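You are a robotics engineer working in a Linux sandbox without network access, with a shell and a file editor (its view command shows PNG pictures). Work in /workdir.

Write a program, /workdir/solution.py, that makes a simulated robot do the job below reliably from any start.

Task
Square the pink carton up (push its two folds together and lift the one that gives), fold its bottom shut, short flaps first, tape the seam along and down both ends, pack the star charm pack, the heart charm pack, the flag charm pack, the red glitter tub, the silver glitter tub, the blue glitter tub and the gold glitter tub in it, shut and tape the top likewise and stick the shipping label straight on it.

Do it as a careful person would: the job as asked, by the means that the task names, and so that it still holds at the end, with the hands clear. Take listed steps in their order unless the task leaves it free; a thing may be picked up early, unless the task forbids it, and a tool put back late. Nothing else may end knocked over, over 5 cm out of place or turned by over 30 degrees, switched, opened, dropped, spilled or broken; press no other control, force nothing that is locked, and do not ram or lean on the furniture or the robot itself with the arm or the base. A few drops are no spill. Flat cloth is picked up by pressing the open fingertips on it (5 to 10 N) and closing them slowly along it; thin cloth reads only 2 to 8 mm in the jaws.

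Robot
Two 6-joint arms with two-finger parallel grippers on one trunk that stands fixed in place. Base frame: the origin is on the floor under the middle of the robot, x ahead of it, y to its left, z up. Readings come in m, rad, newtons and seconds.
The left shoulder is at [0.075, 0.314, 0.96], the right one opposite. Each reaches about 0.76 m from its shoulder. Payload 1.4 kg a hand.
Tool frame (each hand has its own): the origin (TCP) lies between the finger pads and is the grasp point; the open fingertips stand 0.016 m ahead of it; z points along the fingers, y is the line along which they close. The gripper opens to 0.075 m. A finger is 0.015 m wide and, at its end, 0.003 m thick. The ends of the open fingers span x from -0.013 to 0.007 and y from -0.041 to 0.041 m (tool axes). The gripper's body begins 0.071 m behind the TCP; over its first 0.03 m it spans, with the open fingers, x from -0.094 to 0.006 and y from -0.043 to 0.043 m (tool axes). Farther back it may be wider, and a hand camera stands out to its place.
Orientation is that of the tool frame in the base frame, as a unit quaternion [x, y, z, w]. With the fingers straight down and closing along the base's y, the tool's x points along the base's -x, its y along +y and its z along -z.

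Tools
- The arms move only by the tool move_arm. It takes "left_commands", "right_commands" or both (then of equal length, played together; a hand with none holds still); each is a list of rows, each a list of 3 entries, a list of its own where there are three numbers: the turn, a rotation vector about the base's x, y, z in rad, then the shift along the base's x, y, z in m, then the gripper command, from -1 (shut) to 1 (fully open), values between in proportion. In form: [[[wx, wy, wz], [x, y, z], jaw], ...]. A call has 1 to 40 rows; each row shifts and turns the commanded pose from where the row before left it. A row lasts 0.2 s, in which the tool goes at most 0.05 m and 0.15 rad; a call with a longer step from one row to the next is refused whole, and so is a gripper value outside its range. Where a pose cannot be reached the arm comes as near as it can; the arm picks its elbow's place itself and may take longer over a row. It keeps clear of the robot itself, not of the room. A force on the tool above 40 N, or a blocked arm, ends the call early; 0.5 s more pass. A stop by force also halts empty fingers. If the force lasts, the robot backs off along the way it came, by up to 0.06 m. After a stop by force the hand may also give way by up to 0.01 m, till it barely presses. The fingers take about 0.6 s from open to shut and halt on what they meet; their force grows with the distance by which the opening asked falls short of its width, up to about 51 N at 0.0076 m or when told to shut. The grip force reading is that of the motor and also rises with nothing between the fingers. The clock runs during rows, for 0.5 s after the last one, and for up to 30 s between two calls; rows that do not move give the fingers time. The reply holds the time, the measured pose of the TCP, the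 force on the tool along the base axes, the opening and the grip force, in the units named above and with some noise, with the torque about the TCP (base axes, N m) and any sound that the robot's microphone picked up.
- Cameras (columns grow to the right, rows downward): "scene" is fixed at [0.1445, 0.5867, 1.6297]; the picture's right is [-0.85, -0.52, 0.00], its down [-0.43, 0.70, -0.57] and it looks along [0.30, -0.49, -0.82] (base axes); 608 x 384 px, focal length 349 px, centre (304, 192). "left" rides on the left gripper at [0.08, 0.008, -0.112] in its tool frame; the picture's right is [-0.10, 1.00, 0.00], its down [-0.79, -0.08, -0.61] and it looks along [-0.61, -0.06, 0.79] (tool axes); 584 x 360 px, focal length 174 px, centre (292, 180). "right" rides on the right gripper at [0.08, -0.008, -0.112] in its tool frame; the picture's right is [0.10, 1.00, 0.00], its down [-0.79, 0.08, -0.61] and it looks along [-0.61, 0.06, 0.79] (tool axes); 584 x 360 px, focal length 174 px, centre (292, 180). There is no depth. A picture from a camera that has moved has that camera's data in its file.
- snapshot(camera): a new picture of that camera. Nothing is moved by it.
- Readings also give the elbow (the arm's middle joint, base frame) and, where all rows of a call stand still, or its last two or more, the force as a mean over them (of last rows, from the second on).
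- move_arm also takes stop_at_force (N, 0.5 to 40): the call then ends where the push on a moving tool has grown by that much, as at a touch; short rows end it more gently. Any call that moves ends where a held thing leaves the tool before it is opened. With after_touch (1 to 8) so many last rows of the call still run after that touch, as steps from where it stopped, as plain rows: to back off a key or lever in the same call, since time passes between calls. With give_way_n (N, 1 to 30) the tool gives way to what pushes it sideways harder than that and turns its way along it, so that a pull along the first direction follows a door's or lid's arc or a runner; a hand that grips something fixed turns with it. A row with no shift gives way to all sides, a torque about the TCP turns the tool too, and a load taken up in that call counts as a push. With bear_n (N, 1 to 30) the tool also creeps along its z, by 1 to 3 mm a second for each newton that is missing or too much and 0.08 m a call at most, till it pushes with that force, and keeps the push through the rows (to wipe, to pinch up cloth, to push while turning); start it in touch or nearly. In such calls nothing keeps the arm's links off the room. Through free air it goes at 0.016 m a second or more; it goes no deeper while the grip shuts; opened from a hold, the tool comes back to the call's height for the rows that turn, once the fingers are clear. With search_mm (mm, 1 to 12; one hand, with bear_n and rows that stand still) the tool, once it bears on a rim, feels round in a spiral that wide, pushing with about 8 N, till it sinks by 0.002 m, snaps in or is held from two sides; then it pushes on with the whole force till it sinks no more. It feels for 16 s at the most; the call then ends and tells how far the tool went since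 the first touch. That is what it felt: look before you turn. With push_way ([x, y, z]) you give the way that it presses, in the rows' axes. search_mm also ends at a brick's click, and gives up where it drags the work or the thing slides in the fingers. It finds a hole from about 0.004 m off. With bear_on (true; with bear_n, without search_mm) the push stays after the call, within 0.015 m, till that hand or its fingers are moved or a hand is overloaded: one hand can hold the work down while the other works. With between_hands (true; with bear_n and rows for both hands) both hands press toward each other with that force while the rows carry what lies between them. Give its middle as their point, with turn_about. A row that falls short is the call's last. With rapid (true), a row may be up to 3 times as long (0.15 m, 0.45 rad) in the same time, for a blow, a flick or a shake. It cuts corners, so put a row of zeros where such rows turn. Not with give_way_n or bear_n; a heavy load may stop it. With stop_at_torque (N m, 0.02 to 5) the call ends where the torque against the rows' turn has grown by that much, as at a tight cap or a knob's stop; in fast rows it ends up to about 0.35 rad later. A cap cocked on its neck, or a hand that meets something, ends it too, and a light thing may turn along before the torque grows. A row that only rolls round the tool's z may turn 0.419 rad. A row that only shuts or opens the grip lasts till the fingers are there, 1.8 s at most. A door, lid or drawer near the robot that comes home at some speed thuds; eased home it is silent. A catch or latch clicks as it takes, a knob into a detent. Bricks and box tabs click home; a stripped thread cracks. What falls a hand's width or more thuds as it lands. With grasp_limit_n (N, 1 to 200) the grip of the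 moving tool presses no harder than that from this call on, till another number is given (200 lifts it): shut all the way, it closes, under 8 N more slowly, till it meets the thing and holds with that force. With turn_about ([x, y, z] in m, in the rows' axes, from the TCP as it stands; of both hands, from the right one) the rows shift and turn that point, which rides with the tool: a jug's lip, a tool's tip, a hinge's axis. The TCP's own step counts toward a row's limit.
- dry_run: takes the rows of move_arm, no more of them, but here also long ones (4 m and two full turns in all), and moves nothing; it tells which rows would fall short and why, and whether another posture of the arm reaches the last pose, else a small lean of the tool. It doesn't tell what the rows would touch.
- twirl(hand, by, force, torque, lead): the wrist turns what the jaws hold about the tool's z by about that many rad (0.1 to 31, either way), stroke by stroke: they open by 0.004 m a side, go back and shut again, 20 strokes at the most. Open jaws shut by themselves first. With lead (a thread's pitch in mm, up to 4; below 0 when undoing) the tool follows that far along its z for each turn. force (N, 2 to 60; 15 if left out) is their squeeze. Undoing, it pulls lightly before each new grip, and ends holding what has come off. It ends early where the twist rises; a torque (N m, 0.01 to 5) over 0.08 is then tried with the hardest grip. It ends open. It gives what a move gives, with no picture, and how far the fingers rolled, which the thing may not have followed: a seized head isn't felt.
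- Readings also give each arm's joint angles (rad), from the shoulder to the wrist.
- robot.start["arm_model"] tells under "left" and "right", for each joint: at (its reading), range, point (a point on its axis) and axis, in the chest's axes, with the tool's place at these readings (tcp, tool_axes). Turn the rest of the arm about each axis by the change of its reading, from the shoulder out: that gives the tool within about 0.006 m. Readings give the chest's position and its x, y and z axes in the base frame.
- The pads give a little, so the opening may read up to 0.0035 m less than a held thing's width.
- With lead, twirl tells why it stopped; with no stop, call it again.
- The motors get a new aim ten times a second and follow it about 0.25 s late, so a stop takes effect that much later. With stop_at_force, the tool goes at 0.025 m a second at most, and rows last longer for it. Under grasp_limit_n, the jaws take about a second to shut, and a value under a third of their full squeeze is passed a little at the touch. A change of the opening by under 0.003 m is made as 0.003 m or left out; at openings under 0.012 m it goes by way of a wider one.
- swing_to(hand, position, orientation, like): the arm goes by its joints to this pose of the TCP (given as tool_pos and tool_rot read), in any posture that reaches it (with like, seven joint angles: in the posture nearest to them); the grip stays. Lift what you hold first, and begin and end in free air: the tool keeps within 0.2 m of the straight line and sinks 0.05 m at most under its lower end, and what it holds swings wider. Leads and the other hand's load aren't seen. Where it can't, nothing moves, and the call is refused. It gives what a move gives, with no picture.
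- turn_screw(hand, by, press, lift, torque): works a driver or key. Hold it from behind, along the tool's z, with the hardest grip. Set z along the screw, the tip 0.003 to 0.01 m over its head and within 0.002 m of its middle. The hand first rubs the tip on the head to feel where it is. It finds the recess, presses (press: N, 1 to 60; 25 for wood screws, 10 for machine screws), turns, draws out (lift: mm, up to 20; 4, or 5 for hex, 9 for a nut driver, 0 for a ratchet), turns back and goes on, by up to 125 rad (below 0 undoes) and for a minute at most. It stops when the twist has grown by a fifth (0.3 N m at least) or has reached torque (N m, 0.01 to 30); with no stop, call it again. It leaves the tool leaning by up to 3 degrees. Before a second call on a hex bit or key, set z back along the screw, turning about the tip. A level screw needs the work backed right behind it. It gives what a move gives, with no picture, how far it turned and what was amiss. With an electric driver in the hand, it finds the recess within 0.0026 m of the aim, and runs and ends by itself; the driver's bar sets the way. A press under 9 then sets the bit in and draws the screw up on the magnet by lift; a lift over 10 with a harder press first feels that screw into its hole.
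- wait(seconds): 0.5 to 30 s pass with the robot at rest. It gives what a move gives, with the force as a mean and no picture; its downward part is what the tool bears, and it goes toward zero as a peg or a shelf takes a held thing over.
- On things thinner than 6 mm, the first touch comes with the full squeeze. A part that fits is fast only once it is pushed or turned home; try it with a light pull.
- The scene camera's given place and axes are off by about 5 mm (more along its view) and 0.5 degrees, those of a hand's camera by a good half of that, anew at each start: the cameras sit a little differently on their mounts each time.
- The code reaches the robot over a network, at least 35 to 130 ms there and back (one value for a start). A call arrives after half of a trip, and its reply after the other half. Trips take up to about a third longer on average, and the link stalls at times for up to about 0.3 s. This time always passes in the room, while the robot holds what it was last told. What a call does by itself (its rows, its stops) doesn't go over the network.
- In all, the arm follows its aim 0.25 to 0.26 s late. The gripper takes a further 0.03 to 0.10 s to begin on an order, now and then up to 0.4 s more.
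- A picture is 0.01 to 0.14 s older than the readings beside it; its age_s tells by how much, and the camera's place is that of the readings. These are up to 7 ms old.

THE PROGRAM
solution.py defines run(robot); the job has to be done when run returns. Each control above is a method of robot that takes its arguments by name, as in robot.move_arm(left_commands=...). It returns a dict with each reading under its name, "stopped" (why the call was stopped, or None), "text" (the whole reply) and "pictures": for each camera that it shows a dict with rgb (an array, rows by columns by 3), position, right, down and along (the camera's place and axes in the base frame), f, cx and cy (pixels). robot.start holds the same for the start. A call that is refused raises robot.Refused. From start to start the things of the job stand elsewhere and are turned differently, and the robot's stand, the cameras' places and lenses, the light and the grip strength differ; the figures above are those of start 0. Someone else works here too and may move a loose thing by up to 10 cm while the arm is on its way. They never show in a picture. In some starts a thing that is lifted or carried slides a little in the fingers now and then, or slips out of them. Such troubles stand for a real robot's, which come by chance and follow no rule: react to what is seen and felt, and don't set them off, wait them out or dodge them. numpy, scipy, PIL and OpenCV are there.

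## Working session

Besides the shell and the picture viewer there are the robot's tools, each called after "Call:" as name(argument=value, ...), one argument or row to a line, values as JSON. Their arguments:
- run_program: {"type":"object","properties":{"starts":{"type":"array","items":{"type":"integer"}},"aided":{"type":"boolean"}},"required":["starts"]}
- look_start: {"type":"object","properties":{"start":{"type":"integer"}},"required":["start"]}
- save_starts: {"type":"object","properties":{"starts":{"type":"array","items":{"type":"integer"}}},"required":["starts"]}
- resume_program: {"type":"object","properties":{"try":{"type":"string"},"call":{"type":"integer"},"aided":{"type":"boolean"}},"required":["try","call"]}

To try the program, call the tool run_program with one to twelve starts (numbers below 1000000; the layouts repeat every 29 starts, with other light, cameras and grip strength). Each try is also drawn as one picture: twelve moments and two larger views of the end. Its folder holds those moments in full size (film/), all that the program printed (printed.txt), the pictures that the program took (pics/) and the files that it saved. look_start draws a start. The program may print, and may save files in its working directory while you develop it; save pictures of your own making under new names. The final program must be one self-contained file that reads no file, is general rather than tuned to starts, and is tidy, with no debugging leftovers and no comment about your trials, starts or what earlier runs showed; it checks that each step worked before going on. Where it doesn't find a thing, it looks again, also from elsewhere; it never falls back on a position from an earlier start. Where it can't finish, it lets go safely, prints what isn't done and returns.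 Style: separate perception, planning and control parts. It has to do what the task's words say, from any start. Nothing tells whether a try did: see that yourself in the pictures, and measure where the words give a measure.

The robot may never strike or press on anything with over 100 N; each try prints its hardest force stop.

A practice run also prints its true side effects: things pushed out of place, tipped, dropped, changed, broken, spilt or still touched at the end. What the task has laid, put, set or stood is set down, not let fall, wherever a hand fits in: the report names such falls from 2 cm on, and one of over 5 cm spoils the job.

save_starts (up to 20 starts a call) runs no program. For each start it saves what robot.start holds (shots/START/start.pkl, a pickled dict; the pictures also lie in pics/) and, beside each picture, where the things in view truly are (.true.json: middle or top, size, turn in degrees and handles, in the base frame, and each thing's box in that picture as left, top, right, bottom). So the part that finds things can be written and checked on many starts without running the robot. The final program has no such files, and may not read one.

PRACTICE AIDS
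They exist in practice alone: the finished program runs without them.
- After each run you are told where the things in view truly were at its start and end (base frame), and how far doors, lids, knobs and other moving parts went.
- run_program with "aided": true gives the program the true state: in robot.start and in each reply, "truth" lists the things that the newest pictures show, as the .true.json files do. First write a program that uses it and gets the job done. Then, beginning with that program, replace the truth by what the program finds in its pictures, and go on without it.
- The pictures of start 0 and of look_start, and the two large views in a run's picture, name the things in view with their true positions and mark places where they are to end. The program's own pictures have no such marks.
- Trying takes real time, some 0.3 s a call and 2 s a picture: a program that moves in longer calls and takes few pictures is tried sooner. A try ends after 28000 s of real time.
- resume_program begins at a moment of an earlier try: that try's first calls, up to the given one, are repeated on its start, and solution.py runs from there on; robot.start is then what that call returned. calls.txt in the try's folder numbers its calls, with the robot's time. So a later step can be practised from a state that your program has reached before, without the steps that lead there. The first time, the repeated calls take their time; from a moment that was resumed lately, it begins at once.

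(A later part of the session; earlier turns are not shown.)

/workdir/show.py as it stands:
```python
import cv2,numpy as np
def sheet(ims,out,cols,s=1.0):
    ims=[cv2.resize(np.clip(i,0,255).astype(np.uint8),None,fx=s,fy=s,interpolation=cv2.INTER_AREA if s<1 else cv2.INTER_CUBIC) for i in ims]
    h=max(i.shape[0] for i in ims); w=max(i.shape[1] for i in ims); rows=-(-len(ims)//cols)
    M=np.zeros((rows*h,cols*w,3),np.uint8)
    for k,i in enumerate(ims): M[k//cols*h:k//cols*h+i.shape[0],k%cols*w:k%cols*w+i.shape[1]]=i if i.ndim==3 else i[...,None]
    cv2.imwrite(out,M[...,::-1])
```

```bash
cd /workdir; cat src/exp.py src/exp2.py src/exp3.py src/exp4.py
```

```text
from dev import *
def flat_frame(g):
    ins=g.truth['pink carton inside']; yaw=(ins['yaw']+90)
    return frame(ins['top'][:2]+[TABLE],rot(Z,yaw*D))@frame([0.045,0,0])
def square(g,xl=-0.02,top=145):
    C=flat_frame(g); ey=C[:3,1]; W=0.05
    L=lambda y,z: C@tip([xl,y,z],at=(0.007,-0.003),yaw=15,pitch=20,roll=-38)
    def R(y,z,roll=35,yaw=12,pitch=25): return C@tip([xl,y,z],at=(-0.008,-W/2),yaw=yaw,pitch=pitch,roll=roll)
    g.move(left=g.sweep('left',L(0.122,0.07))+[-1],right=g.sweep('right',R(-0.274,0.09))+[jaw_for(W)]); g.look('right'); g.log('above')
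    g.move(left=[L(0.12,0.02),L(0.12,-0.008)],right=[R(-0.274,0.025),R(-0.274,-0.003)],speed=0.1,hold=1); g.log('down')
    dl=(g.pose('left')-L(0.12,0.0037))[:3,3]; dr=(g.pose('right')-R(-0.274,0.008))[:3,3]; print(dl,dr)
    Lp=shifted(L(0.12,0.0037),dl)
    g.move(left=(Lp,-8*Z),right=[shifted(R(-0.25,0.008),Z*dr[2])],speed=0.05)
    g.move(left=(Lp,-8*Z-8*ey),right=(shifted(R(-0.25,0.008),Z*dr[2]),8*ey),speed=0.05,hold=1); g.log('touch')
    Lp=g.pose('left'); Rp=g.pose('right'); fold=apply(inv(C)@Rp,[-0.008,-W/2,0.016])[1:]; print('fold',fold)
    hinge=fold+0.152*vec(np.cos(2*D),-np.sin(2*D))
    def at(a):
        c=hinge+0.152*vec(-np.cos(a*D),np.sin(a*D)); k=np.clip((a-25)/50,0,1)
        roll=np.interp(a,[20,60,90,145],[35,45,45,20]); r=roll*D
        z=vec(np.sin(r),-np.cos(r)); y=vec(np.cos(r),np.sin(r))
        depth=k*W/2/np.tan(max(a,90)/2*D); side=np.interp(a,[60,90],[0,W/2])
        p=c+depth*z-side*y
        diag=unit(hinge+[0.22,0]-c); F=np.interp(a,[12,30,60,100,110],[20,10,4,4,6])
        d=vec(0,*diag) if a<=100 else unit(vec(0,0.3,-1))
        return R(*p,roll=roll,yaw=12*(1-k),pitch=25-10*k),C[:3,:3]@d*F
    g.move(left=(Lp,-10*Z-20*ey),right=at(2),speed=0.05); g.log('push')
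    for seg in ((7,12),(20,30),(45,60),(75,90),(100,)):
        g.move(left=[(Lp,-8*Z-ey*np.dot(at(a)[1],ey)) for a in seg],right=[at(a) for a in seg],speed=0.1); g.log('a%d'%seg[-1])
    g.look('scene')
    g.move(right=at(108)); g.log('a108')
    g.move(left=[shifted(Lp,ey*0.012+0.012*Z),shifted(Lp,ey*0.09+0.08*Z)]); g.log('free'); g.look('left')
    for seg in ((120,130),(top,)):
        g.move(right=[at(a) for a in seg],speed=0.1); g.log('a%d'%seg[-1])
    g.look('scene')
    g.move(right=[at(120),at(100)[0],shifted(at(90)[0],0.03*Z-0.03*ey)],speed=0.15); g.log('rel')
    g.wait(2); g.look('left'); g.log('rest'); g.tell()
def tube_frame(g):
    ins=g.truth['pink carton inside']; yaw=(ins['yaw']+90)
    return frame(ins['top'][:2]+[TABLE],rot(Z,yaw*D))@frame([0.045,0,0])
def stand_up(g,place,phi=0,be=50,al=15):
    C=tube_frame(g); top=g.truth['pink carton back wall']['centre']; y=apply(inv(C),top)[1]
    H=C@frame([-0.052,y,0.155])                      # hinge of the upper flap
    HT=frame([-0.055,0,0],axes(rot(Z,al*D)@X,y=-Z))              # tool in the flap's frame
    F=H@frame(R=rot(Y,be*D)); T=F@HT
    edge=apply(H,[-0.075,0,0]); z=T[:3,2]; n=-T[:3,1]
    T0=frame(edge+0.012*z+0.022*n,T[:3,:3])
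    g.move(right=g.sweep('right',shifted(T0,-0.06*z))+[1]); g.look('right'); g.log('pre')
    g.move(right=[T0],speed=0.1); g.log('in')
    g.move(right=[(shifted(T,0.008*z),0.0)],speed=0.05); g.move(right=-1,hold=3); g.log('grip'); print(g.width('right')); g.look('scene')
    T=g.aim('right'); F=T@inv(HT)
    B=frame([*place,TABLE],rot(Z,phi*D))
    E=lambda t,dy,dz: B@frame([0,-0.0765+dy,0.181+dz],rot(Z,-90*D)@rot(Y,t*D))@HT
    g.move(right=[shifted(T,0.1*Z)],speed=0.12); g.log('up'); g.wait(1); g.look('right'); g.log('up')
    M=blend(shifted(T,0.1*Z),E(100,0.02,0.06),0.5)
    g.move(right=[shifted(M,0.02*Z),E(105,0.03,0.05)],turn=0.5); g.log('turned'); g.wait(1); g.look('scene'); g.look('right'); g.log('turned')
    g.move(right=[E(105,0.0,0.004),E(90,0,0.003)],speed=0.04,hold=1); g.look('scene'); g.log('set')
    g.move(right=[0.0,shifted(E(90,0,0.003),0.04*Z)],hold=2); g.look('scene'); g.log('let go'); g.tell()
    g.memo['B']=B
def flap(p,n,a,s=0,t=0,out=0):
    """point on a flap with hinge middle p and outward normal n; returns point, along-flap, outer normal"""
    u=np.cos(a*D)*Z-np.sin(a*D)*n; w=np.cos(a*D)*n+np.sin(a*D)*Z
    return p+s*u+out*w+t*np.cross(Z,n),u,w
def walls(g):
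    c={k:np.array(g.truth[f'pink carton {k} wall' if k!='front' else 'pink carton']['centre']) for k in ('front','back','left','right')}
    ex=unit((c['left']-c['right'])*[1,1,0]); ey=unit((c['front']-c['back'])*[1,1,0])
    return dict(far=(c['left']+0.047*Z,np.cross(ey,Z)),near=(c['right']+0.047*Z,-np.cross(ey,Z)),left=(c['front']+0.051*Z,np.cross(Z,ex)),right=(c['back']+0.051*Z,-np.cross(Z,ex)))
def hold_flap(g,hand,p,n,a=-25,al=25,t=0):
    def P(a0,s,out=0):
        q,u,w=flap(p,n,a,s,t); e=np.cross(Z,n); e=e*np.sign(e[0])
        z=-u*np.cos(al*D)+e*np.sin(al*D)
        return frame(flap(p,n,a0,s,t,out)[0],axes(z,y=w*SIDE[hand]))
    g.move(**{hand:g.sweep(hand,shifted(P(0,0.12),0.02*n))+[0.6]}); g.move(**{hand:[P(0,0.055)]},speed=0.1)
    g.move(**{hand:[(P(a,0.055),-0.5),-1]},speed=0.05,hold=3); g.log('held'); print(g.width(hand))
def stand_up2(g,place,phi=-90,be=50):
    C=tube_frame(g); top=g.truth['pink carton back wall']['centre']; y=apply(inv(C),top)[1]
    H=C@frame([-0.052,y,0.155]); HT=frame([-0.055,0,0],axes(X,y=-Z))
    R=(H@frame(R=rot(Y,be*D))@HT)[:3,:3]; z=R[:,2]; n=-R[:,1]
    edge=apply(H,[-0.075,0,0]); T0=frame(edge+0.018*z+0.02*n,R)
    g.move(right=g.sweep('right',shifted(T0,-0.06*z))+[1]); g.move(right=[T0],speed=0.1); g.log('in')
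    T1=frame(edge+0.02*z+0.05*Z+0.012*X,R)
    g.move(right=[(blend(T0,T1,0.5),0.0),(T1,-1)],speed=0.04,hold=3); g.look('scene'); g.log('grip'); print(g.width('right'))
    B=frame([*place,TABLE],rot(Z,phi*D))
    E=lambda t,dy,dz: B@frame([0,-0.0765+dy,0.181+dz],rot(Z,-90*D)@rot(Y,t*D))@HT
    U=shifted(T1,0.1*Z); F=E(107,0.03,0.055)
    M=tool((U[:3,3]+F[:3,3])/2+[-0.03,0,0.04],pitch=30,roll=-10)
    g.move(right=[U],speed=0.12); g.move(right=[M]); g.look('scene'); g.log('mid'); g.move(right=[F]); g.look('scene'); g.log('turned')
    g.move(right=[E(105,0.0,0.008),E(90,0,0.007)],speed=0.04,hold=1); g.log('set')
    g.move(right=[0.2,shifted(E(90,0,0.007),0.05*Z)],hold=1); g.look('scene'); g.log('let go')
def press(p,n,a,s,t,R,out=0.0):
    q,u,w=flap(p,n,a,s,t,0.004+out)
    low=min(w@R@vec(x,y,0) for x in (-0.008,0.007) for y in (-0.003,0.003))
    return frame(q-low*w,R)@frame([0,0,-0.016])
def leaning(n,lean,side):
    e=np.cross(Z,n); e=e*np.sign(e[0])
    return axes(-Z-n*np.tan(lean*D)+e*np.tan(side*D),x=n)
def fold_pair(g,WL,WR,top,s=0.052,side=(25,15),t=(0.02,0.01)):
    P={}
    for h,(p,n),sd,tt in zip(HANDS,(WL,WR),side,t):
        R=leaning(n,30,sd); tt*=np.sign(np.cross(Z,n)[0])
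        P[h]=lambda a,s=s,out=0,p=p,n=n,R=R,tt=tt: press(p,n,a,s,tt,R,out)
    g.move(**{h:[-1]+g.sweep(h,P[h](0,0.11,0.035)) for h in HANDS}); g.move(**{h:P[h](0,s,0.02) for h in HANDS},speed=0.15); g.look('right'); g.look('left'); g.log('ready')
    a0=0
    for a1 in (45,90,top):
        if a1>a0: g.move(**{h:[P[h](a) for a in np.linspace(a0,a1,4)] for h in HANDS},speed=0.06); g.look('scene'); g.log(f'at{a1}')
        a0=a1
    return P
from dev import *
LONG,SHORT=0.2237,0.1517
class Box:
    def __init__(s,c,yaw,shear=0,rim=0.917): s.c,s.yaw,s.shear,s.rim=np.array(c[:2],float),yaw,shear,rim
    def but(s,**k): return Box(**{**dict(c=s.c,yaw=s.yaw,shear=s.shear,rim=s.rim),**k})
    def frame(s): return frame([*s.c,s.rim],rot(Z,s.yaw*D))
    def flap(s,side,a=0):
        ex=rot(Z,s.yaw*D)@X; ey=rot(Z,(s.yaw+s.shear)*D)@Y; c=vec(*s.c,s.rim)
        p,n={'left':(c+ey*SHORT/2,np.cross(Z,ex)),'right':(c-ey*SHORT/2,-np.cross(Z,ex)),'far':(c+ex*LONG/2-0.004*Z,np.cross(ey,Z)),'near':(c-ex*LONG/2-0.004*Z,-np.cross(ey,Z))}[side]
        return frame(p,axes(Z,y=n)@rot(X,a*D))
def box_solids(b,top=0.078,flare=0.03):
    F=b.frame(); return [TABLE_TOP,Solid(F,(-LONG/2,-SHORT/2-flare,-0.18),(LONG/2,SHORT/2+flare,top))]
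def true_box(g):
    T=g.truth; f=T['pink carton']; yaw=wrap(f['yaw'],180)
    a=[T[k]['now'] for k in ('pink carton right wall','pink carton left wall') if k in T]
    seen={t['name']:t for t in g.now.get('truth') or []}
    a=[t['now'] for k,t in seen.items() if k.endswith(('right wall','left wall'))]+[180-t['now'] for k,t in seen.items() if k.endswith('back wall')] or a
    sh=a[0]-90; ey=rot(Z,(yaw+sh)*D)@Y
    return Box(np.array(f['centre'])-ey*SHORT/2,yaw,sh,f['centre'][2]+0.051)
def grip_pose(F,hand,s=0.055,t=0,al=25):
    e=F[:3,0]*np.sign(F[0,0]); z=-F[:3,2]*np.cos(al*D)+e*np.sin(al*D)
    return frame(F[:3,3]+s*F[:3,2]+t*e,axes(z,y=F[:3,1]*SIDE[hand]))
CORNERS=np.array([[x,y,0.016] for x in (-0.008,0.007) for y in (-0.003,0.003)]+[[0.007,0,-0.05],[-0.05,0,-0.029]])
def press(F,R,s,t,out=0.0):
    """closed fingertip on the outer face of a flap"""
    w=F[:3,1]; low=min(w@R@(c-TIP) for c in CORNERS[:4])
    return frame(F[:3,3]+s*F[:3,2]+t*F[:3,0]*np.sign(F[1,0])+(0.002+out-low)*w,R)@frame(-TIP)
def stroke(g,b,side,a0,a1,t,pitch,roll,s=0.058,F=4):
    R=tool([0,0,0],yaw=b.yaw,pitch=pitch,roll=roll)[:3,:3]
    P=lambda a,s=s,out=0: press(b.flap(side,a),R,s,t,out)
    A=P(a0,s,0.025)
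    g.move(right=[(frame([*g.aim('right')[:2,3],max(g.aim('right')[2,3],b.rim+0.1)],g.aim('right')[:3,:3]),-1),frame([*A[:2,3],b.rim+0.1],R),A],speed=0.2)
    an=np.linspace(a0,a1,7); f=lambda a: -b.flap(side,a)[:3,1]*F*np.clip((a-a0+10)/40,0,1)
    L=g.aim('left')
    for seg in (an[:4],an[4:]):
        g.move(right=[(P(a),f(a)) for a in seg],left=[(L,-f(a)*[1,1,0]) for a in seg],speed=0.06); g.look('scene'); g.log(f'{side}{seg[-1]:.0f}')
    g.move(right=[P(a,s,0.004) for a in np.linspace(a1,max(a1-70,20),3)]+[P(max(a1-70,20),s+0.01,0.02)],left=[L],speed=0.12); g.look('right'); g.log('back')
def ramp_pose(b,side,a,R,ell,t=0,out=0,width=0.075):
    F=b.flap(side,a); u,w=F[:3,2],F[:3,1]; n=b.flap(side)[:3,1]; e=F[:3,0]*np.sign(F[0,0])
    E=F[:3,3]+width*u+0.002*w+t*e
    r=R@vec(-np.sin(43*D),0,-np.cos(43*D))
    if r@w<0: r=r/np.linalg.norm(r-(r@e)*e); c=E-ell*r
    else: c=E-ell*u
    c=c+max(0,-0.015*(R[:,0]@w))*w+out*w
    return frame(c,R)@frame([0.008,0,-0.016])
def ramp_fold(g,b,side,top,pitch=14,t=0.01,a0=0,hand='right',lean=20):
    n=b.flap(side)[:3,1]; e=np.cross(n,Z); e*=np.sign(e[0])
    R=lambda a: axes(-Z+e*np.tan(pitch*D)+n*np.tan(np.interp(a,[80,115],[lean,0])*D),x=n-0.25*e*(n[1]>0))
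    P=lambda a,out=0: ramp_pose(b,side,a,R(a),np.interp(a,[0,63,90,140],[0.010,0.012,0.008,0.006]),t,out)
    A=shifted(P(a0),0.012*Z+0.004*n)
    g.move(**{hand:[-1]+g.sweep(hand,shifted(A,0.015*Z))+[A]}); g.log('ready',[hand]); g.correct(hand)
    an=[a for a in (15,30,45,60,70,80,90,100,110,120,128) if a0<=a<top]+[top]
    for a in an:
        g.track(**{hand:[P(a)]})
        if a in (60,80,100,120,top): g.look('left'); g.log(f'{side}{a:.0f}',[hand])
    g.relax(); g.move(**{hand:[P(top-25,0.002),P(top-55,0.006),shifted(P(top-55,0.006),0.06*Z)]},speed=0.12); g.look('left'); g.log('back',[hand])
def box_near(g,yaw):
    b=true_box(g); f=g.truth['pink carton']; b.yaw=wrap(f['yaw']+180-yaw,360)+yaw
    b.c=(np.array(f['centre'])-rot(Z,(b.yaw+b.shear)*D)@Y*SHORT/2)[:2]; return b
def press2(F,R,s,t,out=0.0):
    w=F[:3,1]; low=min(w@R@(c-TIP) for c in CORNERS[:4]); e=F[:3,0]*np.sign(F[0,0])
    return frame(F[:3,3]+s*F[:3,2]+t*e+(0.002+out-low)*w,R)@frame(-TIP)
def overbend(g,b,start,top=140,lean=(33,25),side=(28,12),t=(0.025,0.01),s=0.062):
    P={}
    for h,name,l,sd,tt in zip(HANDS,('near','far'),lean,side,t):
        n=b.flap(name)[:3,1]; e=np.cross(n,Z); e*=np.sign(e[0]); R=axes(-Z-n*np.tan(l*D)+e*np.tan(sd*D),x=n-0.3*e*(h=='left'))
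        P[h]=lambda a,out=0,name=name,R=R,tt=tt: press2(b.flap(name,a),R,s,tt,out)
    g.move(**{h:[-1]+g.sweep(h,shifted(P[h](a0,0.015),0.025*Z))+[P[h](a0,0.012)] for h,a0 in zip(HANDS,start)}); g.log('ready')
    for h in HANDS: g.correct(h)
    for a in [a for a in (45,60,75,90,105,120,132) if min(start)<a<top]+[top]:
        g.track(**{h:[P[h](max(a,a0+5))] for h,a0 in zip(HANDS,start)})
        if a in (60,90,120,top): g.look('scene'); g.log(f'at{a}')
    g.relax(); g.move(**{h:[P[h](top-25,0.002),P[h](top-60,0.006),P[h](top-90,0.02)] for h in HANDS},speed=0.12); g.look('left'); g.look('right'); g.look('scene'); g.log('back')
def turn_box(g,b,goal,a=-18):
    G=lambda x,s=0.055: grip_pose(x.flap('right',a),'right',s=s,al=12)
    g.solids=box_solids(b); g.move(left=g.way('left',eye([0.42,-0.15,0.88],0.46,yaw=-60,pitch=55)))
    g.move(right=g.way('right',G(b,0.12))+[0.3]); g.log('above',['right']); g.move(right=G(b),speed=0.1); g.move(right=-1,hold=3); g.log('grip',['right'])
    mid=lambda k: b.but(c=b.c+k*(goal.c-b.c),yaw=b.yaw+k*(goal.yaw-b.yaw),rim=b.rim+0.002)
    g.move(right=[G(mid(k)) for k in (0,.25,.5,.75,1)],turn=0.45,speed=0.1); g.correct('right'); g.move(right=G(goal),hold=1); g.log('turned',['right']); g.relax()
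    g.move(right=[0.3,G(goal,0.1)]); g.look('left'); g.log('free',['right'])
def shut_long(g,b,tl=-0.04,tr=0.04):
    R={'left':tool([0,0,0],yaw=b.yaw-55,pitch=40)[:3,:3],'right':tool([0,0,0],yaw=b.yaw,pitch=18,roll=28)[:3,:3]}
    P=lambda h,a,out=0,s=0.06: press2(b.flap(h,a),R[h],s,tl if h=='left' else tr,out)
    a0={'left':0,'right':-18}
    g.solids=box_solids(b); g.move(**{h:[-1]+g.way(h,P(h,a0[h],0.03,0.1))+[P(h,a0[h],0.012)] for h in HANDS}); g.log('ready')
    for h in HANDS: g.correct(h)
    for a in (0,20,40,55,70,82,91):
        g.track(**{h:[P(h,a)] for h in HANDS})
        if a in (20,55,82,91): g.look('scene'); g.log(f'at{a}')
    g.look('left'); g.look('right')
    H=b.frame()@tip([tl,0,0.002],at=(0.003,0),yaw=-55,pitch=40)
    g.move(left=(shifted(H,0.003*Z),jaw_for(0.066)),hold=2); g.move(left=(H,-5*Z)); g.log('hold')
    g.relax('right'); g.move(right=[P('right',90,0.05)]); g.look('left'); g.look('right'); g.look('scene'); g.log('alone')
    g.memo['b']=b
def inner(b,h,y=-0.028,lean=22):
    return b.frame()@frame([0,y,h],axes(vec(0,np.sin(lean*D),-np.cos(lean*D)),x=-Y))@frame(-TIP)
def spread(g,b,w=0.066):
    g.solids=box_solids(b)
    A=inner(b,0.085,0.0,15); A=frame(A[:3,3],rot(Y,-10*D)@A[:3,:3])
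    g.move(right=[0.2]+g.way('right',A)); g.move(right=[inner(b,0.035),inner(b,0.0)],speed=0.1); g.correct('right'); g.log('in',['right'])
    g.move(right=[(inner(b,0),jaw_for(w))],hold=1); g.move(right=[(inner(b,-0.02),-12*Z),(inner(b,-0.046),-10*Z)],speed=0.04,hold=1); g.look('left'); g.log('down',['right']); print(g.width('right'))
def flap_push(b,side,a,s=0.06,k=0.017): return -b.flap(side,a)[:3,1]*k*(0.4*a+4.2)/s
def long_left(g,b,top=55,t=-0.02):
    R=tool([0,0,0],yaw=b.yaw-60,pitch=48)[:3,:3]
    P=lambda a,out=0,s=0.06: press2(b.flap('left',a),R,s,t,out)
    g.move(left=[-1]+g.way('left',P(0,0.03,0.08))+[P(0,0.012)]); g.correct('left')
    H=g.aim('right')
    for a in (5,15,25,35,45,top):
        f=flap_push(b,'left',a); g.track(left=[(P(a),f)],right=[(H,-10*Z-f*[1,1,0])]); g.hands['right'].trim*=0.6; g.look('scene'); g.log(f'left{a}')
    g.relax(); g.move(left=P(25),right=(H,-10*Z)); g.look('right'); g.log('eased')
    g.move(right=[0.0,0.0,0.0,inner(b,0.03,lean=20),inner(b,0.09,-0.03,20)]); g.look('left'); g.look('right'); g.log('out')
def shut_long(g,b,t=-0.02):
    R={'left':tool([0,0,0],yaw=b.yaw-60,pitch=42)[:3,:3],'right':tool([0,0,0],yaw=b.yaw,pitch=15,roll=35)[:3,:3]}
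    P=lambda h,a,out=0,s=0.056: press2(b.flap(h,a),R[h],s,t,out)
    g.solids=box_solids(b); g.move(right=[-1]+g.way('right',P('right',-11,0.03,0.1))+[P('right',-11,0.012)],left=[-1]+g.way('left',P('left',28,0.04,0.08))+[P('left',28,0.012)]); g.log('ready')
    for h in HANDS: g.correct(h)
    for l,r in ((30,-5),(40,12),(48,30),(56,48),(66,65),(78,78),(90,90)):
        g.track(left=[(P('left',l),flap_push(b,'left',l)*min(1,(l-25)/25))],right=[(P('right',r),flap_push(b,'right',r))]); g.look('scene'); g.log(f'at{r}')
    g.look('left'); g.look('right')
    g.memo['b']=b
def gp(b,side,a,s=0.05,al=45,t=0.085,back=0):
    F=b.flap(side,a); e=b.frame()[:3,0]; z=-F[:3,2]*np.cos(al*D)+e*np.sin(al*D)
    return frame(F[:3,3]+s*F[:3,2]-t*e-back*z,axes(z,x=-e))
def steer(g,b,goal):
    mid=lambda k: b.but(c=b.c+k*(goal.c-b.c),yaw=b.yaw+k*(goal.yaw-b.yaw))
    g.relax('right'); g.move(right=[inner(mid(k),-0.032) for k in (0,.25,.5,.75,1)],turn=0.4,speed=0.07); g.correct('right'); g.move(right=inner(goal,-0.044),speed=0.05,hold=1); g.look('left'); g.log('steer',['right'])
def grip_fold(g,b,h,top,a0=0):
    g.solids=box_solids(b)
    g.move(**{h:[0.2]+g.way(h,gp(b,h,a0,back=0.075))}); g.correct(h); g.move(**{h:gp(b,h,a0)},speed=0.1); g.correct(h); g.move(**{h:[gp(b,h,a0),-1]},hold=3); g.log('grip'); print(g.width(h))
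    for a in (15,30,45,top):
        g.track(**{h:[gp(b,h,a)]}); g.look('scene'); g.log(f'fold{a}')
    g.relax(h); r=0.6*(top-7); g.move(**{h:[gp(b,h,r),-0.3,-0.3,gp(b,h,r,back=0.075)]},speed=0.12); g.look(h); g.log('let go')
def let_flaps(g,b):
    g.relax(); g.move(right=[0.0,0.0,0.0,inner(b,0.03,-0.035,lean=20),inner(b,0.09,-0.045,20)]); g.look('left'); g.look('right'); g.log('out')
def watch(g): g.move(left=g.way('left',eye([0.42,-0.15,0.88],0.40,yaw=-60,pitch=50)))
def known(g,b): return b if 'fake' in os.getcwd() else box_near(g,b.yaw)
def carry(g,h,b,goal,a,lift=0.012):
    mid=lambda k,l: b.but(c=b.c+k*(goal.c-b.c),yaw=b.yaw+k*(goal.yaw-b.yaw),rim=b.rim+l)
    g.relax(h); g.move(**{h:[gp(mid(k,lift),h,a) for k in (0,.33,.67,1)]},turn=0.5,speed=0.1); g.correct(h); g.move(**{h:gp(goal,h,a)},speed=0.05,hold=1); g.look('scene'); g.log('carried')
def unhand(g,h,b,a):
    g.relax(h); g.move(**{h:[gp(b,h,a),-0.3,-0.3,gp(b,h,a,back=0.075)]},speed=0.12); g.look(h); g.log('let go')
def PR(b): return {'left':tool([0,0,0],yaw=b.yaw-55,pitch=36)[:3,:3],'right':tool([0,0,0],yaw=b.yaw,pitch=15,roll=35)[:3,:3]}
def press_down(g,b,h,a0,t=-0.03,s=0.058):
    P=lambda a,out=0,s=s: press2(b.flap(h,a),PR(b)[h],s,t,out)
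    g.solids=box_solids(b); g.move(**{h:[-1]+g.way(h,P(a0,0.05,0.07))+[P(a0,0.012,s+0.006)]}); g.correct(h)
    for a in (a0+12,60,75,90):
        g.track(**{h:[(P(a,0,s+0.006*(90-a)/50),-Z*min(1,(a-a0)/30)*0.017*(0.4*a+4.2)/s)]}); g.look('scene'); g.log(f'press{a:.0f}')
from exp2 import *
def take_over(g,b,t=-0.07):
    R=PR(b)['left']; top=b.frame()@frame([0,0,0.002]); w=0.062
    g.relax(); P=press2(b.flap('left',90),R,0.058,t+0.025); g.move(left=(P,-5*Z),speed=0.06)
    H=top@tip([t,0,0],at=(0.007,0),yaw=-55,pitch=36)
    g.move(left=[(shifted(H,0.002*Z),jaw_for(w),-3*Z),(H,-9*Z)],speed=0.03,hold=2); g.log('both')
    g.move(right=shifted(g.aim('right'),[0,-0.04,0.07]),left=(H,-11*Z)); g.correct('left'); g.move(left=(H,-11*Z)); g.look('left'); g.look('right'); g.log('alone')
def fetch(g,b,gam=15):
    g.solids=box_solids(b,0.005,0)
    t=g.truth.get('blue tape gun') or dict(centre=[0.444,-0.576,0.769],yaw=10)
    G=frame(t['centre'],rot(Z,t['yaw']*D)); g.move(right=g.way('right',shifted(G@tool([-0.058,-.017,-.008],pitch=gam),0.07*Z)))
    return take_gun(g,gam)
def seam_path(b,drop=0.05,r=0.010,th0=76,th1=36):
    e=LONG/2+0.002
    P=[(e+r,z,th0-z/drop*8,90) for z in np.linspace(-drop,0,4)]
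    P+=[(e+r*np.sin(a*D),r*np.cos(a*D),np.interp(a,[0,90],[th1+5,th0]),a) for a in (68,45,22,0)]
    P+=[(s,r,th1,0) for s in np.linspace(e,-e,9)[1:]]
    P+=[(-e+r*np.sin(a*D),r*np.cos(a*D),th1,a) for a in (-45,-90)]
    return P
def gun_leg(g,b,s,z,th,a=0,F=0):
    top=b.frame()@frame([0,0,0.002]); n=top[:3,:3]@vec(np.sin(a*D),0,np.cos(a*D))
    return gunpose(top,s,z,th)@g.memo['GT'],-F*n
GUN=np.array([(0.038,0.0115,0,0.06),(0.135,-0.045,0,0.036),(0.09,-0.02,0,0.042),(-0.06,-0.017,0,0.02),(-0.1,-0.017,0,0.02),(-0.14,-0.017,0,0.02)])
def gun_load(g): return np.column_stack([apply(inv(g.memo['GT']),GUN[:,:3]),GUN[:,3]])
def gun_state(g,b):
    t=[x for x in g.now.get('truth') or [] if 'gun' in x['name']]
    if t:
        G=g.pose('right')@inv(g.memo['GT']); print('      gun est',G[:3,3].round(3),'true',t[0]['centre'],t[0]['yaw'],t[0]['tilt'],'roller',(apply(inv(b.frame()),apply(G,ROLLER))*1e3).round(0))
from exp3 import *
def gun_back(g,G=None):
    G=g.memo['G'] if G is None else G; T=G@g.memo['GT']; h=g.hands['right']
    g.relax(); g.move(right=g.way('right',shifted(T,0.08*Z),gun_load(g))); g.correct('right')
    g.move(right=shifted(T,0.012*Z),speed=0.1); h.weight=1.5; g.move(right=T,speed=0.04,hold=1); h.weight=0; g.relax(); g.log('gun down',['right'])
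    g.move(right=[T,0.6],hold=1); g.move(right=shifted(T,0.09*Z)); g.look('right'); g.tell('gun')
def pinch_R(yaw):
    return {'left':tool([0,0,0],yaw=yaw-62,pitch=48)[:3,:3],'right':tool([0,0,0],yaw=yaw+62,pitch=48)[:3,:3]}
def tip_on(p,n,R):
    low=min(CORNERS[:4],key=lambda c:n@R@c); return frame(p-R@low,R)
def tumble(g,E,height,inset=0.025,F=6):
    """E: frame at the middle of the near bottom edge, x into the box"""
    yaw=np.arctan2(E[1,0],E[0,0])/D; R=pinch_R(yaw); ey=E[:3,1]; H=height-inset; L=np.hypot(H,inset); a0=np.arctan2(inset,H)
    def at(x,z,out=0,f=0,down=0): return {h:(tip_on(apply(E,[x,SIDE[h]*(SHORT/2+0.002+out),z]),SIDE[h]*ey,R[h]),-SIDE[h]*ey*f-down*Z) for h in HANDS}
    g.relax(); g.move(**{h:[-1]+g.way(h,at(inset,H+0.03,0.04)[h][0])+[at(inset,H,0.012)[h]] for h in HANDS}); [g.correct(h) for h in HANDS]; g.log('ready')
    g.move(**at(inset,H,0.004),speed=0.05); [g.correct(h) for h in HANDS]
    g.move(**at(inset,H,0,F),speed=0.02,hold=1); g.look('scene'); g.log('pinch')
    for a,slide in ((10,0),(20,0),(32,0),(45,0.01),(60,0.035),(75,0.07),(88,0.10)):
        s=at(slide+L*np.sin(a0-a*D),L*np.cos(a0-a*D),0,F,1.0); g.move(**s,speed=0.05); g.look('scene'); g.log(f'a{a}'); g.tell('inside')
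    g.move(**at(0.1-H,inset,0.02),speed=0.05); g.move(**at(0.1-H,inset+0.08,0.06)); g.look('scene'); g.log('free')
def pinch_lift(g,b,F=14):
    B=frame([*b.c,TABLE],rot(Z,b.yaw*D)); ey=B[:3,1]; R=pinch_R(b.yaw)
    def at(x,z,out=0,f=0): return {h:(tip_on(apply(B,[x,SIDE[h]*(SHORT/2+0.002+out),z]),SIDE[h]*ey,R[h]),-SIDE[h]*ey*f) for h in HANDS}
    x,z=-0.08,0.125
    g.relax(); g.move(**at(x,z,0.015)); [g.correct(h) for h in HANDS]; g.log('ready')
    g.move(**at(x,z,0,F),speed=0.02,hold=1); g.look('scene'); g.log('pinch')
    for dz in (0.02,0.05,0.08,0.11,0.14):
        g.move(**at(x,z+dz,0,F),speed=0.05); g.look('scene'); g.log(f'up{dz}'); g.tell('inside')
    for dx,zz in ((0.01,0.225),(0.02,0.21),(0.03,0.195)):
        g.move(**at(x+dx,zz,0,F),speed=0.04); g.look('scene'); g.log(f'dn{zz}'); g.tell('inside')
    g.move(**at(x+0.03,0.195,0.03),speed=0.05); g.look('scene'); g.log('free')
```

```bash
cd /workdir; cat src/dev.py; cat t9.py t10.py t19.py tv.py show.py| head -120; ls runs | tail -20
```

```text
import pickle, time, os
from ctl import *
from route import *
np.set_printoptions(precision=4, suppress=True, linewidth=200)
D=np.pi/180
OFF={10:([-0.45,1.9,-1.9,2.7,-0.55,0.45],[0.1,0.55,-1.05,0.9,0.8,-2.8]),6:([-0.8,2.9,-2.15,3.2,-0.6,1.2],[-1.0,1.6,-2.4,3.0,-2.9,-0.8])}
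TRACE=[]
def startno(): return int(os.getcwd().split('start')[-1].split('_')[0])
class Dev(Rig):
    n=0
    def __init__(self, robot):
        super().__init__(robot)
        self.truth={}; self.note(robot.start); self.resumed=None
        k=startno()%29
        if k in OFF:
            for h,o in zip(HANDS,OFF[k]): self.set_offsets(h,np.array(o)*D)
        if robot.start['time']>0.5:
            import glob
            for f in sorted(glob.glob(f'/workdir/runs/*_start{startno()}*/trace.pkl')):
                for r in pickle.load(open(f,'rb')):
                    if 'hands' in r and abs(r['t']-robot.start['time'])<0.35 and all(np.linalg.norm(r[h]['read'][:3,3]-self.read_pose(h)[:3,3])<0.002 for h in HANDS): self.resumed=r
            if self.resumed: self.hands=self.resumed['hands']; [h.__dict__.update({**Hand(n).__dict__,**h.__dict__}) for n,h in self.hands.items()]; self.truth={**self.resumed['known'],**self.truth}; self.memo=self.resumed['memo']
            print('resumed',bool(self.resumed))
        if not self.resumed: self.memo={}
    def note(self, reply):
        for t in reply.get('truth') or []: self.truth[t['name']]=t
    def look(self, camera, tag=''):
        p=super().look(camera); self.note(self.shot); Dev.n+=1
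        d=dict(p); d.update(camera=camera,tag=tag,truth=self.shot.get('truth'),now={k:v for k,v in self.now.items() if k not in('pictures','truth','text')})
        pickle.dump(d,open(f's{Dev.n:03d}_{camera}_{tag}.pkl','wb'))
        self.now=dict(self.now,truth=self.shot.get('truth'))
        return p
    def play(self,rows,**o):
        for h,r in rows.items():
            for sent,*_ in r:
                q,room=ARMS[h].solve(sent)
                if room<0: print('UNREACHABLE',h,sent[:3,3].round(3),q.round(2),round(room,2)); break
        ok=super().play(rows,**o); self.note(self.now)
        if not ok: print('STOP',str(self.now['stopped'])[:90],[(k[:12],v[:90]) for k,v in self.now.items() if 'out of reach' in k])
        ex={k:v for k,v in self.now.items() if not k.startswith(('left','right','chest','time','text','truth','pictures','stopped','stops so far'))}
        if ex: print('    ',str(ex)[:200])
        import copy
        TRACE.append(dict(t=self.now['time'],ok=ok,hands=copy.deepcopy(self.hands),known=dict(self.truth),memo=copy.deepcopy(self.memo),**{h:dict(read=self.read_pose(h),T=self.pose(h),F=self.force(h),w=self.width(h)) for h in HANDS}))
        return ok
    solids=[TABLE_TOP]
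    def way(self,h,goal,load=(),other=True):
        o=[x for x in HANDS if x!=h][0]
        ob=balls(o,ARMS[o].solve(self.aim(o))[0],self.width(o)) if other else None
        p,short=route(h,self.aim(h),goal,self.solids,self.width(h),load,ob)
        if short>0.012: print('WARN tight route',h,round(short,3))
        return p
    def resync(self,h,T):
        H=self.hands[h]; H.trim=np.zeros(6); S=H.command(T,NO_PUSH)
        if 'fake' in os.getcwd(): return self.move(**{h:T})
        self.now=self.robot.swing_to(hand=h,position=S[:3,3].tolist(),orientation=Rotation.from_matrix(S[:3,:3]).as_quat().tolist())
        H.sent,H.aim,H.push,H.lapsed=S,T,NO_PUSH,None
    def st(self):
        o=[]
        for t in self.now.get('truth') or []:
            k=t['name']
            if k=='pink carton': o.append(f"C{t['centre']} y{t['yaw']:.0f} t{t['tilt']}")
            elif 'carton' in k and 'now' in t and abs(t['now'])>0.7: o.append(''.join(w[0] for w in k.split()[2:])+f"={t['now']:.0f}")
        return ' '.join(sorted(o))
    def log(self,tag,hands=HANDS):
        s=f"[{self.now['time']:.1f}] {tag:6s}"
        I=lambda v:','.join(str(int(round(x))) for x in v)
        for h in hands:
            P=self.pose(h);A=self.aim(h)
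            s+=f" {h[0]}({I(P[:3,3]*1e3)}) e({I((P[:3,3]-A[:3,3])*1e3)}) F({I(self.force(h))})"
            H=self.hands[h]; q=H.arm.solve(self.read_pose(h))[0]; tau=Arm.STIFFNESS*(H.arm.solve(H.sent)[0]-q)
            s+=' T('+','.join('%.1f'%t for t in tau)+')'
        print(s,'|',self.st(),flush=True)
    def tell(self, word='carton'):
        for t in self.now.get('truth') or []:
            if word in t['name']: print('   T',t['name'].replace('pink carton',''),{k:v for k,v in t.items() if k in('centre','top','now','yaw','tilt')})
def tool(p,yaw=0,pitch=0,roll=0,spin=0):
    return frame(p,rot(Z,yaw*D)@rot(Y,-pitch*D)@rot(X,roll*D)@DOWN@rot(Z,spin*D))
def tip(p,at=(0,0),**k):
    return tool(p,**k)@frame([-at[0],-at[1],-0.016])
def eye(at,d,hand='left',**k):
    T=tool([0,0,0],**k); s=SIDE[hand]
    return shifted(T,np.asarray(at)-apply(T,vec(0.08,0.008*s,-0.112)+d*vec(-np.sin(15*D),0,np.cos(15*D))))
def pad():
    pickle.dump(TRACE,open('trace.pkl','wb'))
    print(' '*2600+'.')
ROLLER=vec(.1435,-.0525,0)
def gunpose(B,s,z,th):
    R=B[:3,:3]@rot(Y,th*D)@rot(X,90*D)
    return frame(apply(B,[s,0,z])-R@ROLLER,R)
def take_gun(g,gam=15,at=-0.058):
    t=g.truth.get('blue tape gun') or dict(centre=[0.444,-0.576,0.769],yaw=10)
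    G=frame(t['centre'],rot(Z,t['yaw']*D)); GT=tool([at,-.017,-.008],pitch=gam); T=G@GT
    g.move(right=[(shifted(T,[0,0,0.07]),1)]); g.move(right=T,speed=0.1,hold=1); g.move(right=-1,hold=4)
    GT=inv(G)@g.pose('right'); GT[1,3]=-0.017
    h=g.hands['right']; h.weight=3.6; h.balance=apply(inv(GT),[0.03,0,0]); h.point=apply(inv(GT),ROLLER)
    g.memo['GT']=GT; g.memo['G']=G
    g.move(right=shifted(T,[0,0,0.14]),speed=0.15)
    return GT
import sys,pickle,json,glob; sys.path.insert(0,'/workdir/prog')
from c_sight import *
from scipy.spatial.transform import Rotation
np.set_printoptions(precision=2,suppress=True,linewidth=200)
def truth(i):
    return {t['name']:t for f in glob.glob(f'/workdir/shots/{i}/pics/*.true.json') for t in json.load(open(f))['things']}
def flat(i):
    T=truth(i); ins=T['pink carton inside']; yaw=ins['yaw']
    return Carton(tuple(np.array(ins['top'][:2])+0.045*vec(cos(yaw+90),sin(yaw+90))),yaw,88,False)
if __name__=='__main__':
  rng=np.random.default_rng(0); s=pickle.load(open('shots/0/start.pkl','rb'))
  boxes=[flat(i) for i in (0,7,14,18,20,25)]
  for h in HANDS:
    arm=ARMS[h]; v=View(h,s['pictures'][h]); M=inv(frame(s[h+'_tool_pos'],Rotation.from_quat(s[h+'_tool_rot']).as_matrix()))@v.given
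    v.pose=M; v.hide(hand_parts(0.075),8)
    C=[]
    while len(C)<260:
        R=pointing(rng.uniform(-90,0) if h=='left' else rng.uniform(-40,50),rng.uniform(-10,75),rng.uniform(-45,45),rng.uniform(-100,100))
        p=vec(rng.uniform(0.28,0.55),rng.uniform(-0.3,0.1) if h=='left' else rng.uniform(-0.5,-0.05),rng.uniform(0.86,1.08))
        T=frame(p,R); q,room=arm.solve(T); B=balls(h,q,0.075)
        if room<0.3 or (B[:,2]-B[:,3]).min()<0.85 or (B[:,0]+B[:,3]).max()>0.57 or np.hypot(*(arm.links(q)[3]-arm.base)[:2])<0.24 or (B[:11,0]-B[:11,3]).min()<0.2: continue
        cams=np.array([arm.pose(q+d[:6])@M@twist(d[6:]) for d in np.vstack([np.zeros(12),1e-5*np.eye(12)])]); Hs=[];n=[]
        for b in boxes:
            parts=b.parts(); ends,sh,nr=outline(v,[apply(inv(cams[0]),p_) for p_ in parts]); n.append(len(ends))
            if len(ends)<25: break
            P=between((np.vstack(parts)-cams[:,None,:3,3])@cams[:,:3,:3],ends,sh); p0=P[0]
            pull=np.column_stack([nr,-(nr*p0[:,:2]).sum(1)/p0[:,2]])*v.f/p0[:,2:]
            Jb=np.column_stack([pull@cams[0][:3,:3].T[:,:2],(pull*(np.cross(Z,apply(cams[0],p0)-[*b.place,0])@cams[0][:3,:3])).sum(1)])
            J=np.hstack([((P[1:]-p0)*pull).sum(2).T/1e-5,Jb,-pull,np.cross(pull,p0)]); H=J.T@J/1.0
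            Hs.append(H[:-6,:-6]-H[:-6,-6:]@np.linalg.solve(H[-6:,-6:]+np.diag(np.repeat([0.001,0.003],3)**-2.),H[-6:,:-6]))
        else: C.append((q,T,np.array(Hs),min(n)))
    W=[]
    while len(W)<40:
        R=pointing(rng.uniform(-80,-20),rng.uniform(15,50),rng.uniform(-20,20),rng.uniform(-50,50)) if h=='left' else pointing(rng.uniform(-20,30),rng.uniform(-10,55),rng.uniform(-35,35),rng.uniform(-90,90))
        q,room=arm.solve(frame(vec(rng.uniform(.35,.55),rng.uniform(-0.2,0.1) if h=='left' else rng.uniform(-.35,-.05),rng.uniform(.76,.95)),R))
        if room>0.2: W.append(arm.jacobian(q)[:3])
    Q=np.mean([J.T@J for J in W],0)
    H0=np.diag(np.r_[[0.035]*6,[0.0008]*3,[0.004]*3,0.002,0.002,0.005]**-2.)
    cost=lambda H: np.sqrt(np.mean([np.trace(Q@np.linalg.inv(x)[:6,:6]) for x in H]))
    pick=[]
    for k in range(7):
        pick.append(min(range(len(C)),key=lambda j:cost(H0+sum(C[m][2] for m in pick+[j])) if j not in pick else 9))
    for _ in range(2):
        for k in range(7): pick[k]=min(range(len(C)),key=lambda j:cost(H0+sum(C[m][2] for m in pick[:k]+pick[k+1:]+[j])) if j not in pick[:k]+pick[k+1:] else 9)
    print(h,cost(H0+sum(C[m][2] for m in pick))*1e3)
    order=min(itertools.permutations(pick),key=lambda o:sum(abs(C[a][0]-C[b][0]).max() for a,b in zip(o,o[1:])))
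    for m in order: print(tuple(map(float,C[m][0].round(2))),',  #',C[m][1][:3,3],C[m][1][:3,2],C[m][3])
import sys,pickle,glob,time; sys.path.insert(0,'/workdir/prog')
from c_sight import *
from scipy.spatial.transform import Rotation
from scipy.linalg import block_diag
from t9 import truth,flat
from show import sheet
np.set_printoptions(precision=2,suppress=True,linewidth=200)
STARTS=[0,1,4,6,7,8,10,14,19,20,24,28]
def read(now,h): return frame(now[h+'_tool_pos'],Rotation.from_quat(now[h+'_tool_rot']).as_matrix())
def load(i):
    V=[]
    for d in pickle.load(open(f'runs/039_start{i}/data.pkl','rb')):
        v=View(d['camera'],d['picture']); v.tag=d['tag']; v.now=d['now']; v.truth=d['truth']
        if v.camera!='scene':
            v.read=read(v.now,v.camera); v.M=inv(v.read)@v.given; v.q=ARMS[v.camera].solve(v.read)[0]
        V.append(v)
    return V
def draw(v,parts,col=(0,255,0),im=None):
    im=v.rgb.copy() if im is None else im
    ends,sh,n=outline(v,[apply(inv(v.pose),p) for p in parts],2)
    if len(ends):
        for p in v.project(between(np.vstack(parts),ends,sh)): im[int(round(p[1])),int(round(p[0]))]=col
    return im
if __name__=='__main__':
  for i in STARTS:
    V=load(i); out=[]
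    for h in HANDS:
        vs=[v for v in V if v.camera==h]
        for v in vs: v.clear[205:]=0
        S=np.r_[[0.004]*3,[0.004]*3]
        f=fit_outline(lambda x:({'black':finger_parts(0.075)},[v.M@twist(x) for v in vs]),np.zeros(6),np.diag(S**2),vs,(14,7,3,2,2),(1e-5,1e-5))
        print(i,h,f.values*1e3,round(f.agreement,2),f.count,np.sqrt(np.diag(f.covariance))*1e3,vs[0].M[:3,3]*1e3)
from t10 import *
from d_finders import *
from t17 import XS
def survey(i,pick=None):
    s=pickle.load(open(f'shots/{i}/start.pkl','rb')); op=Optics(s['pictures'],{h:read(s,h) for h in HANDS}); V=[]
    for d in pickle.load(open(f'runs/039_start{i}/data.pkl','rb')):
        arms=np.vstack([balls(h,ARMS[h].solve(read(d['now'],h))[0],0.075) for h in HANDS if h!=d['camera']])
        v=op.view(d['camera'],d['picture'],0.075,arms); v.tag=d['tag']; v.truth=d['truth']; V.append(v)
    c=flat(i); c0=replace(c,place=np.array(c.place)+[0.008,-0.008],yaw=c.yaw+1)
    c1,ag=op.calibrate([v for k,v in enumerate(V) if pick is None or k in pick],c0)
    for v in V: op.place(v)
    return op,V,c1,ag
if __name__=='__main__':
  import t17
  sag=vec(0,.002,.002,.02,.02,.02); XS[:3]=0.012
  g,XX=t17.run(np.r_[t17.GS*np.isin(np.arange(13),[6,8]),sag,np.zeros(6),sag,np.zeros(6),[.004]*3,[.01]*3],XS,'sag')
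  from t13 import chain
  rng=np.random.default_rng(0); W={h:[] for h in HANDS}
  for h in HANDS:
    while len(W[h])<30:
        R=pointing(rng.uniform(-80,-20),rng.uniform(15,50),rng.uniform(-20,20),rng.uniform(-50,50)) if h=='left' else pointing(rng.uniform(-20,30),rng.uniform(-10,55),rng.uniform(-35,35),rng.uniform(-90,90))
        q,room=ARMS[h].solve(frame(vec(rng.uniform(.35,.55),rng.uniform(-0.2,0.1) if h=='left' else rng.uniform(-.35,-.05),rng.uniform(.76,.95)),R))
        if room>0.2: W[h].append(q)
  for i in STARTS:
    t=time.time(); op,V,c1,ag=survey(i); c=flat(i); G=upright(c.place,c.yaw)@inv(upright(c1.place,c1.yaw)); txt=''
    for k,h in enumerate(HANDS):
        a=ARMS[h]; x=XX[i,h]
        e=np.array([(G@op.biases[h].true(a.pose(q)))[:3,3]-a.pose(q+x[:6]+g[13+12*k:19+12*k]*chain(h,q))[:3,3]-x[6:9] for q in W[h]])*1e3
        txt+=f' {h[0]} {e.mean(0)} sd {e.std(0)}'
    print(i,round(ag,2),'carton',(c1.place-c.place)*1e3,round(c1.yaw-c.yaw,2),txt,round(time.time()-t,1))
from t19 import *
D=pickle.load(open('/tmp/views.pkl','rb'))
for i in D:
    for v in D[i][1]: v.rgb=v.rgb.astype(np.float32)
NAMES=['star charm pack','heart charm pack','flag charm pack','red glitter tub','silver glitter tub','blue glitter tub','gold glitter tub']
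def true(i):
    T=truth(i)
    for v in D[i][1]: T.update({t['name']:t for t in v.truth})
    return T
import cv2,numpy as np
def sheet(ims,out,cols,s=1.0):
031_start6
032_start6
033_start6
034_start6
035_start6
036_start6
037_start6
038_start6
039_start0
039_start1
039_start10
039_start14
039_start19
039_start20
039_start24
039_start28
039_start4
039_start6
039_start7
039_start8
```

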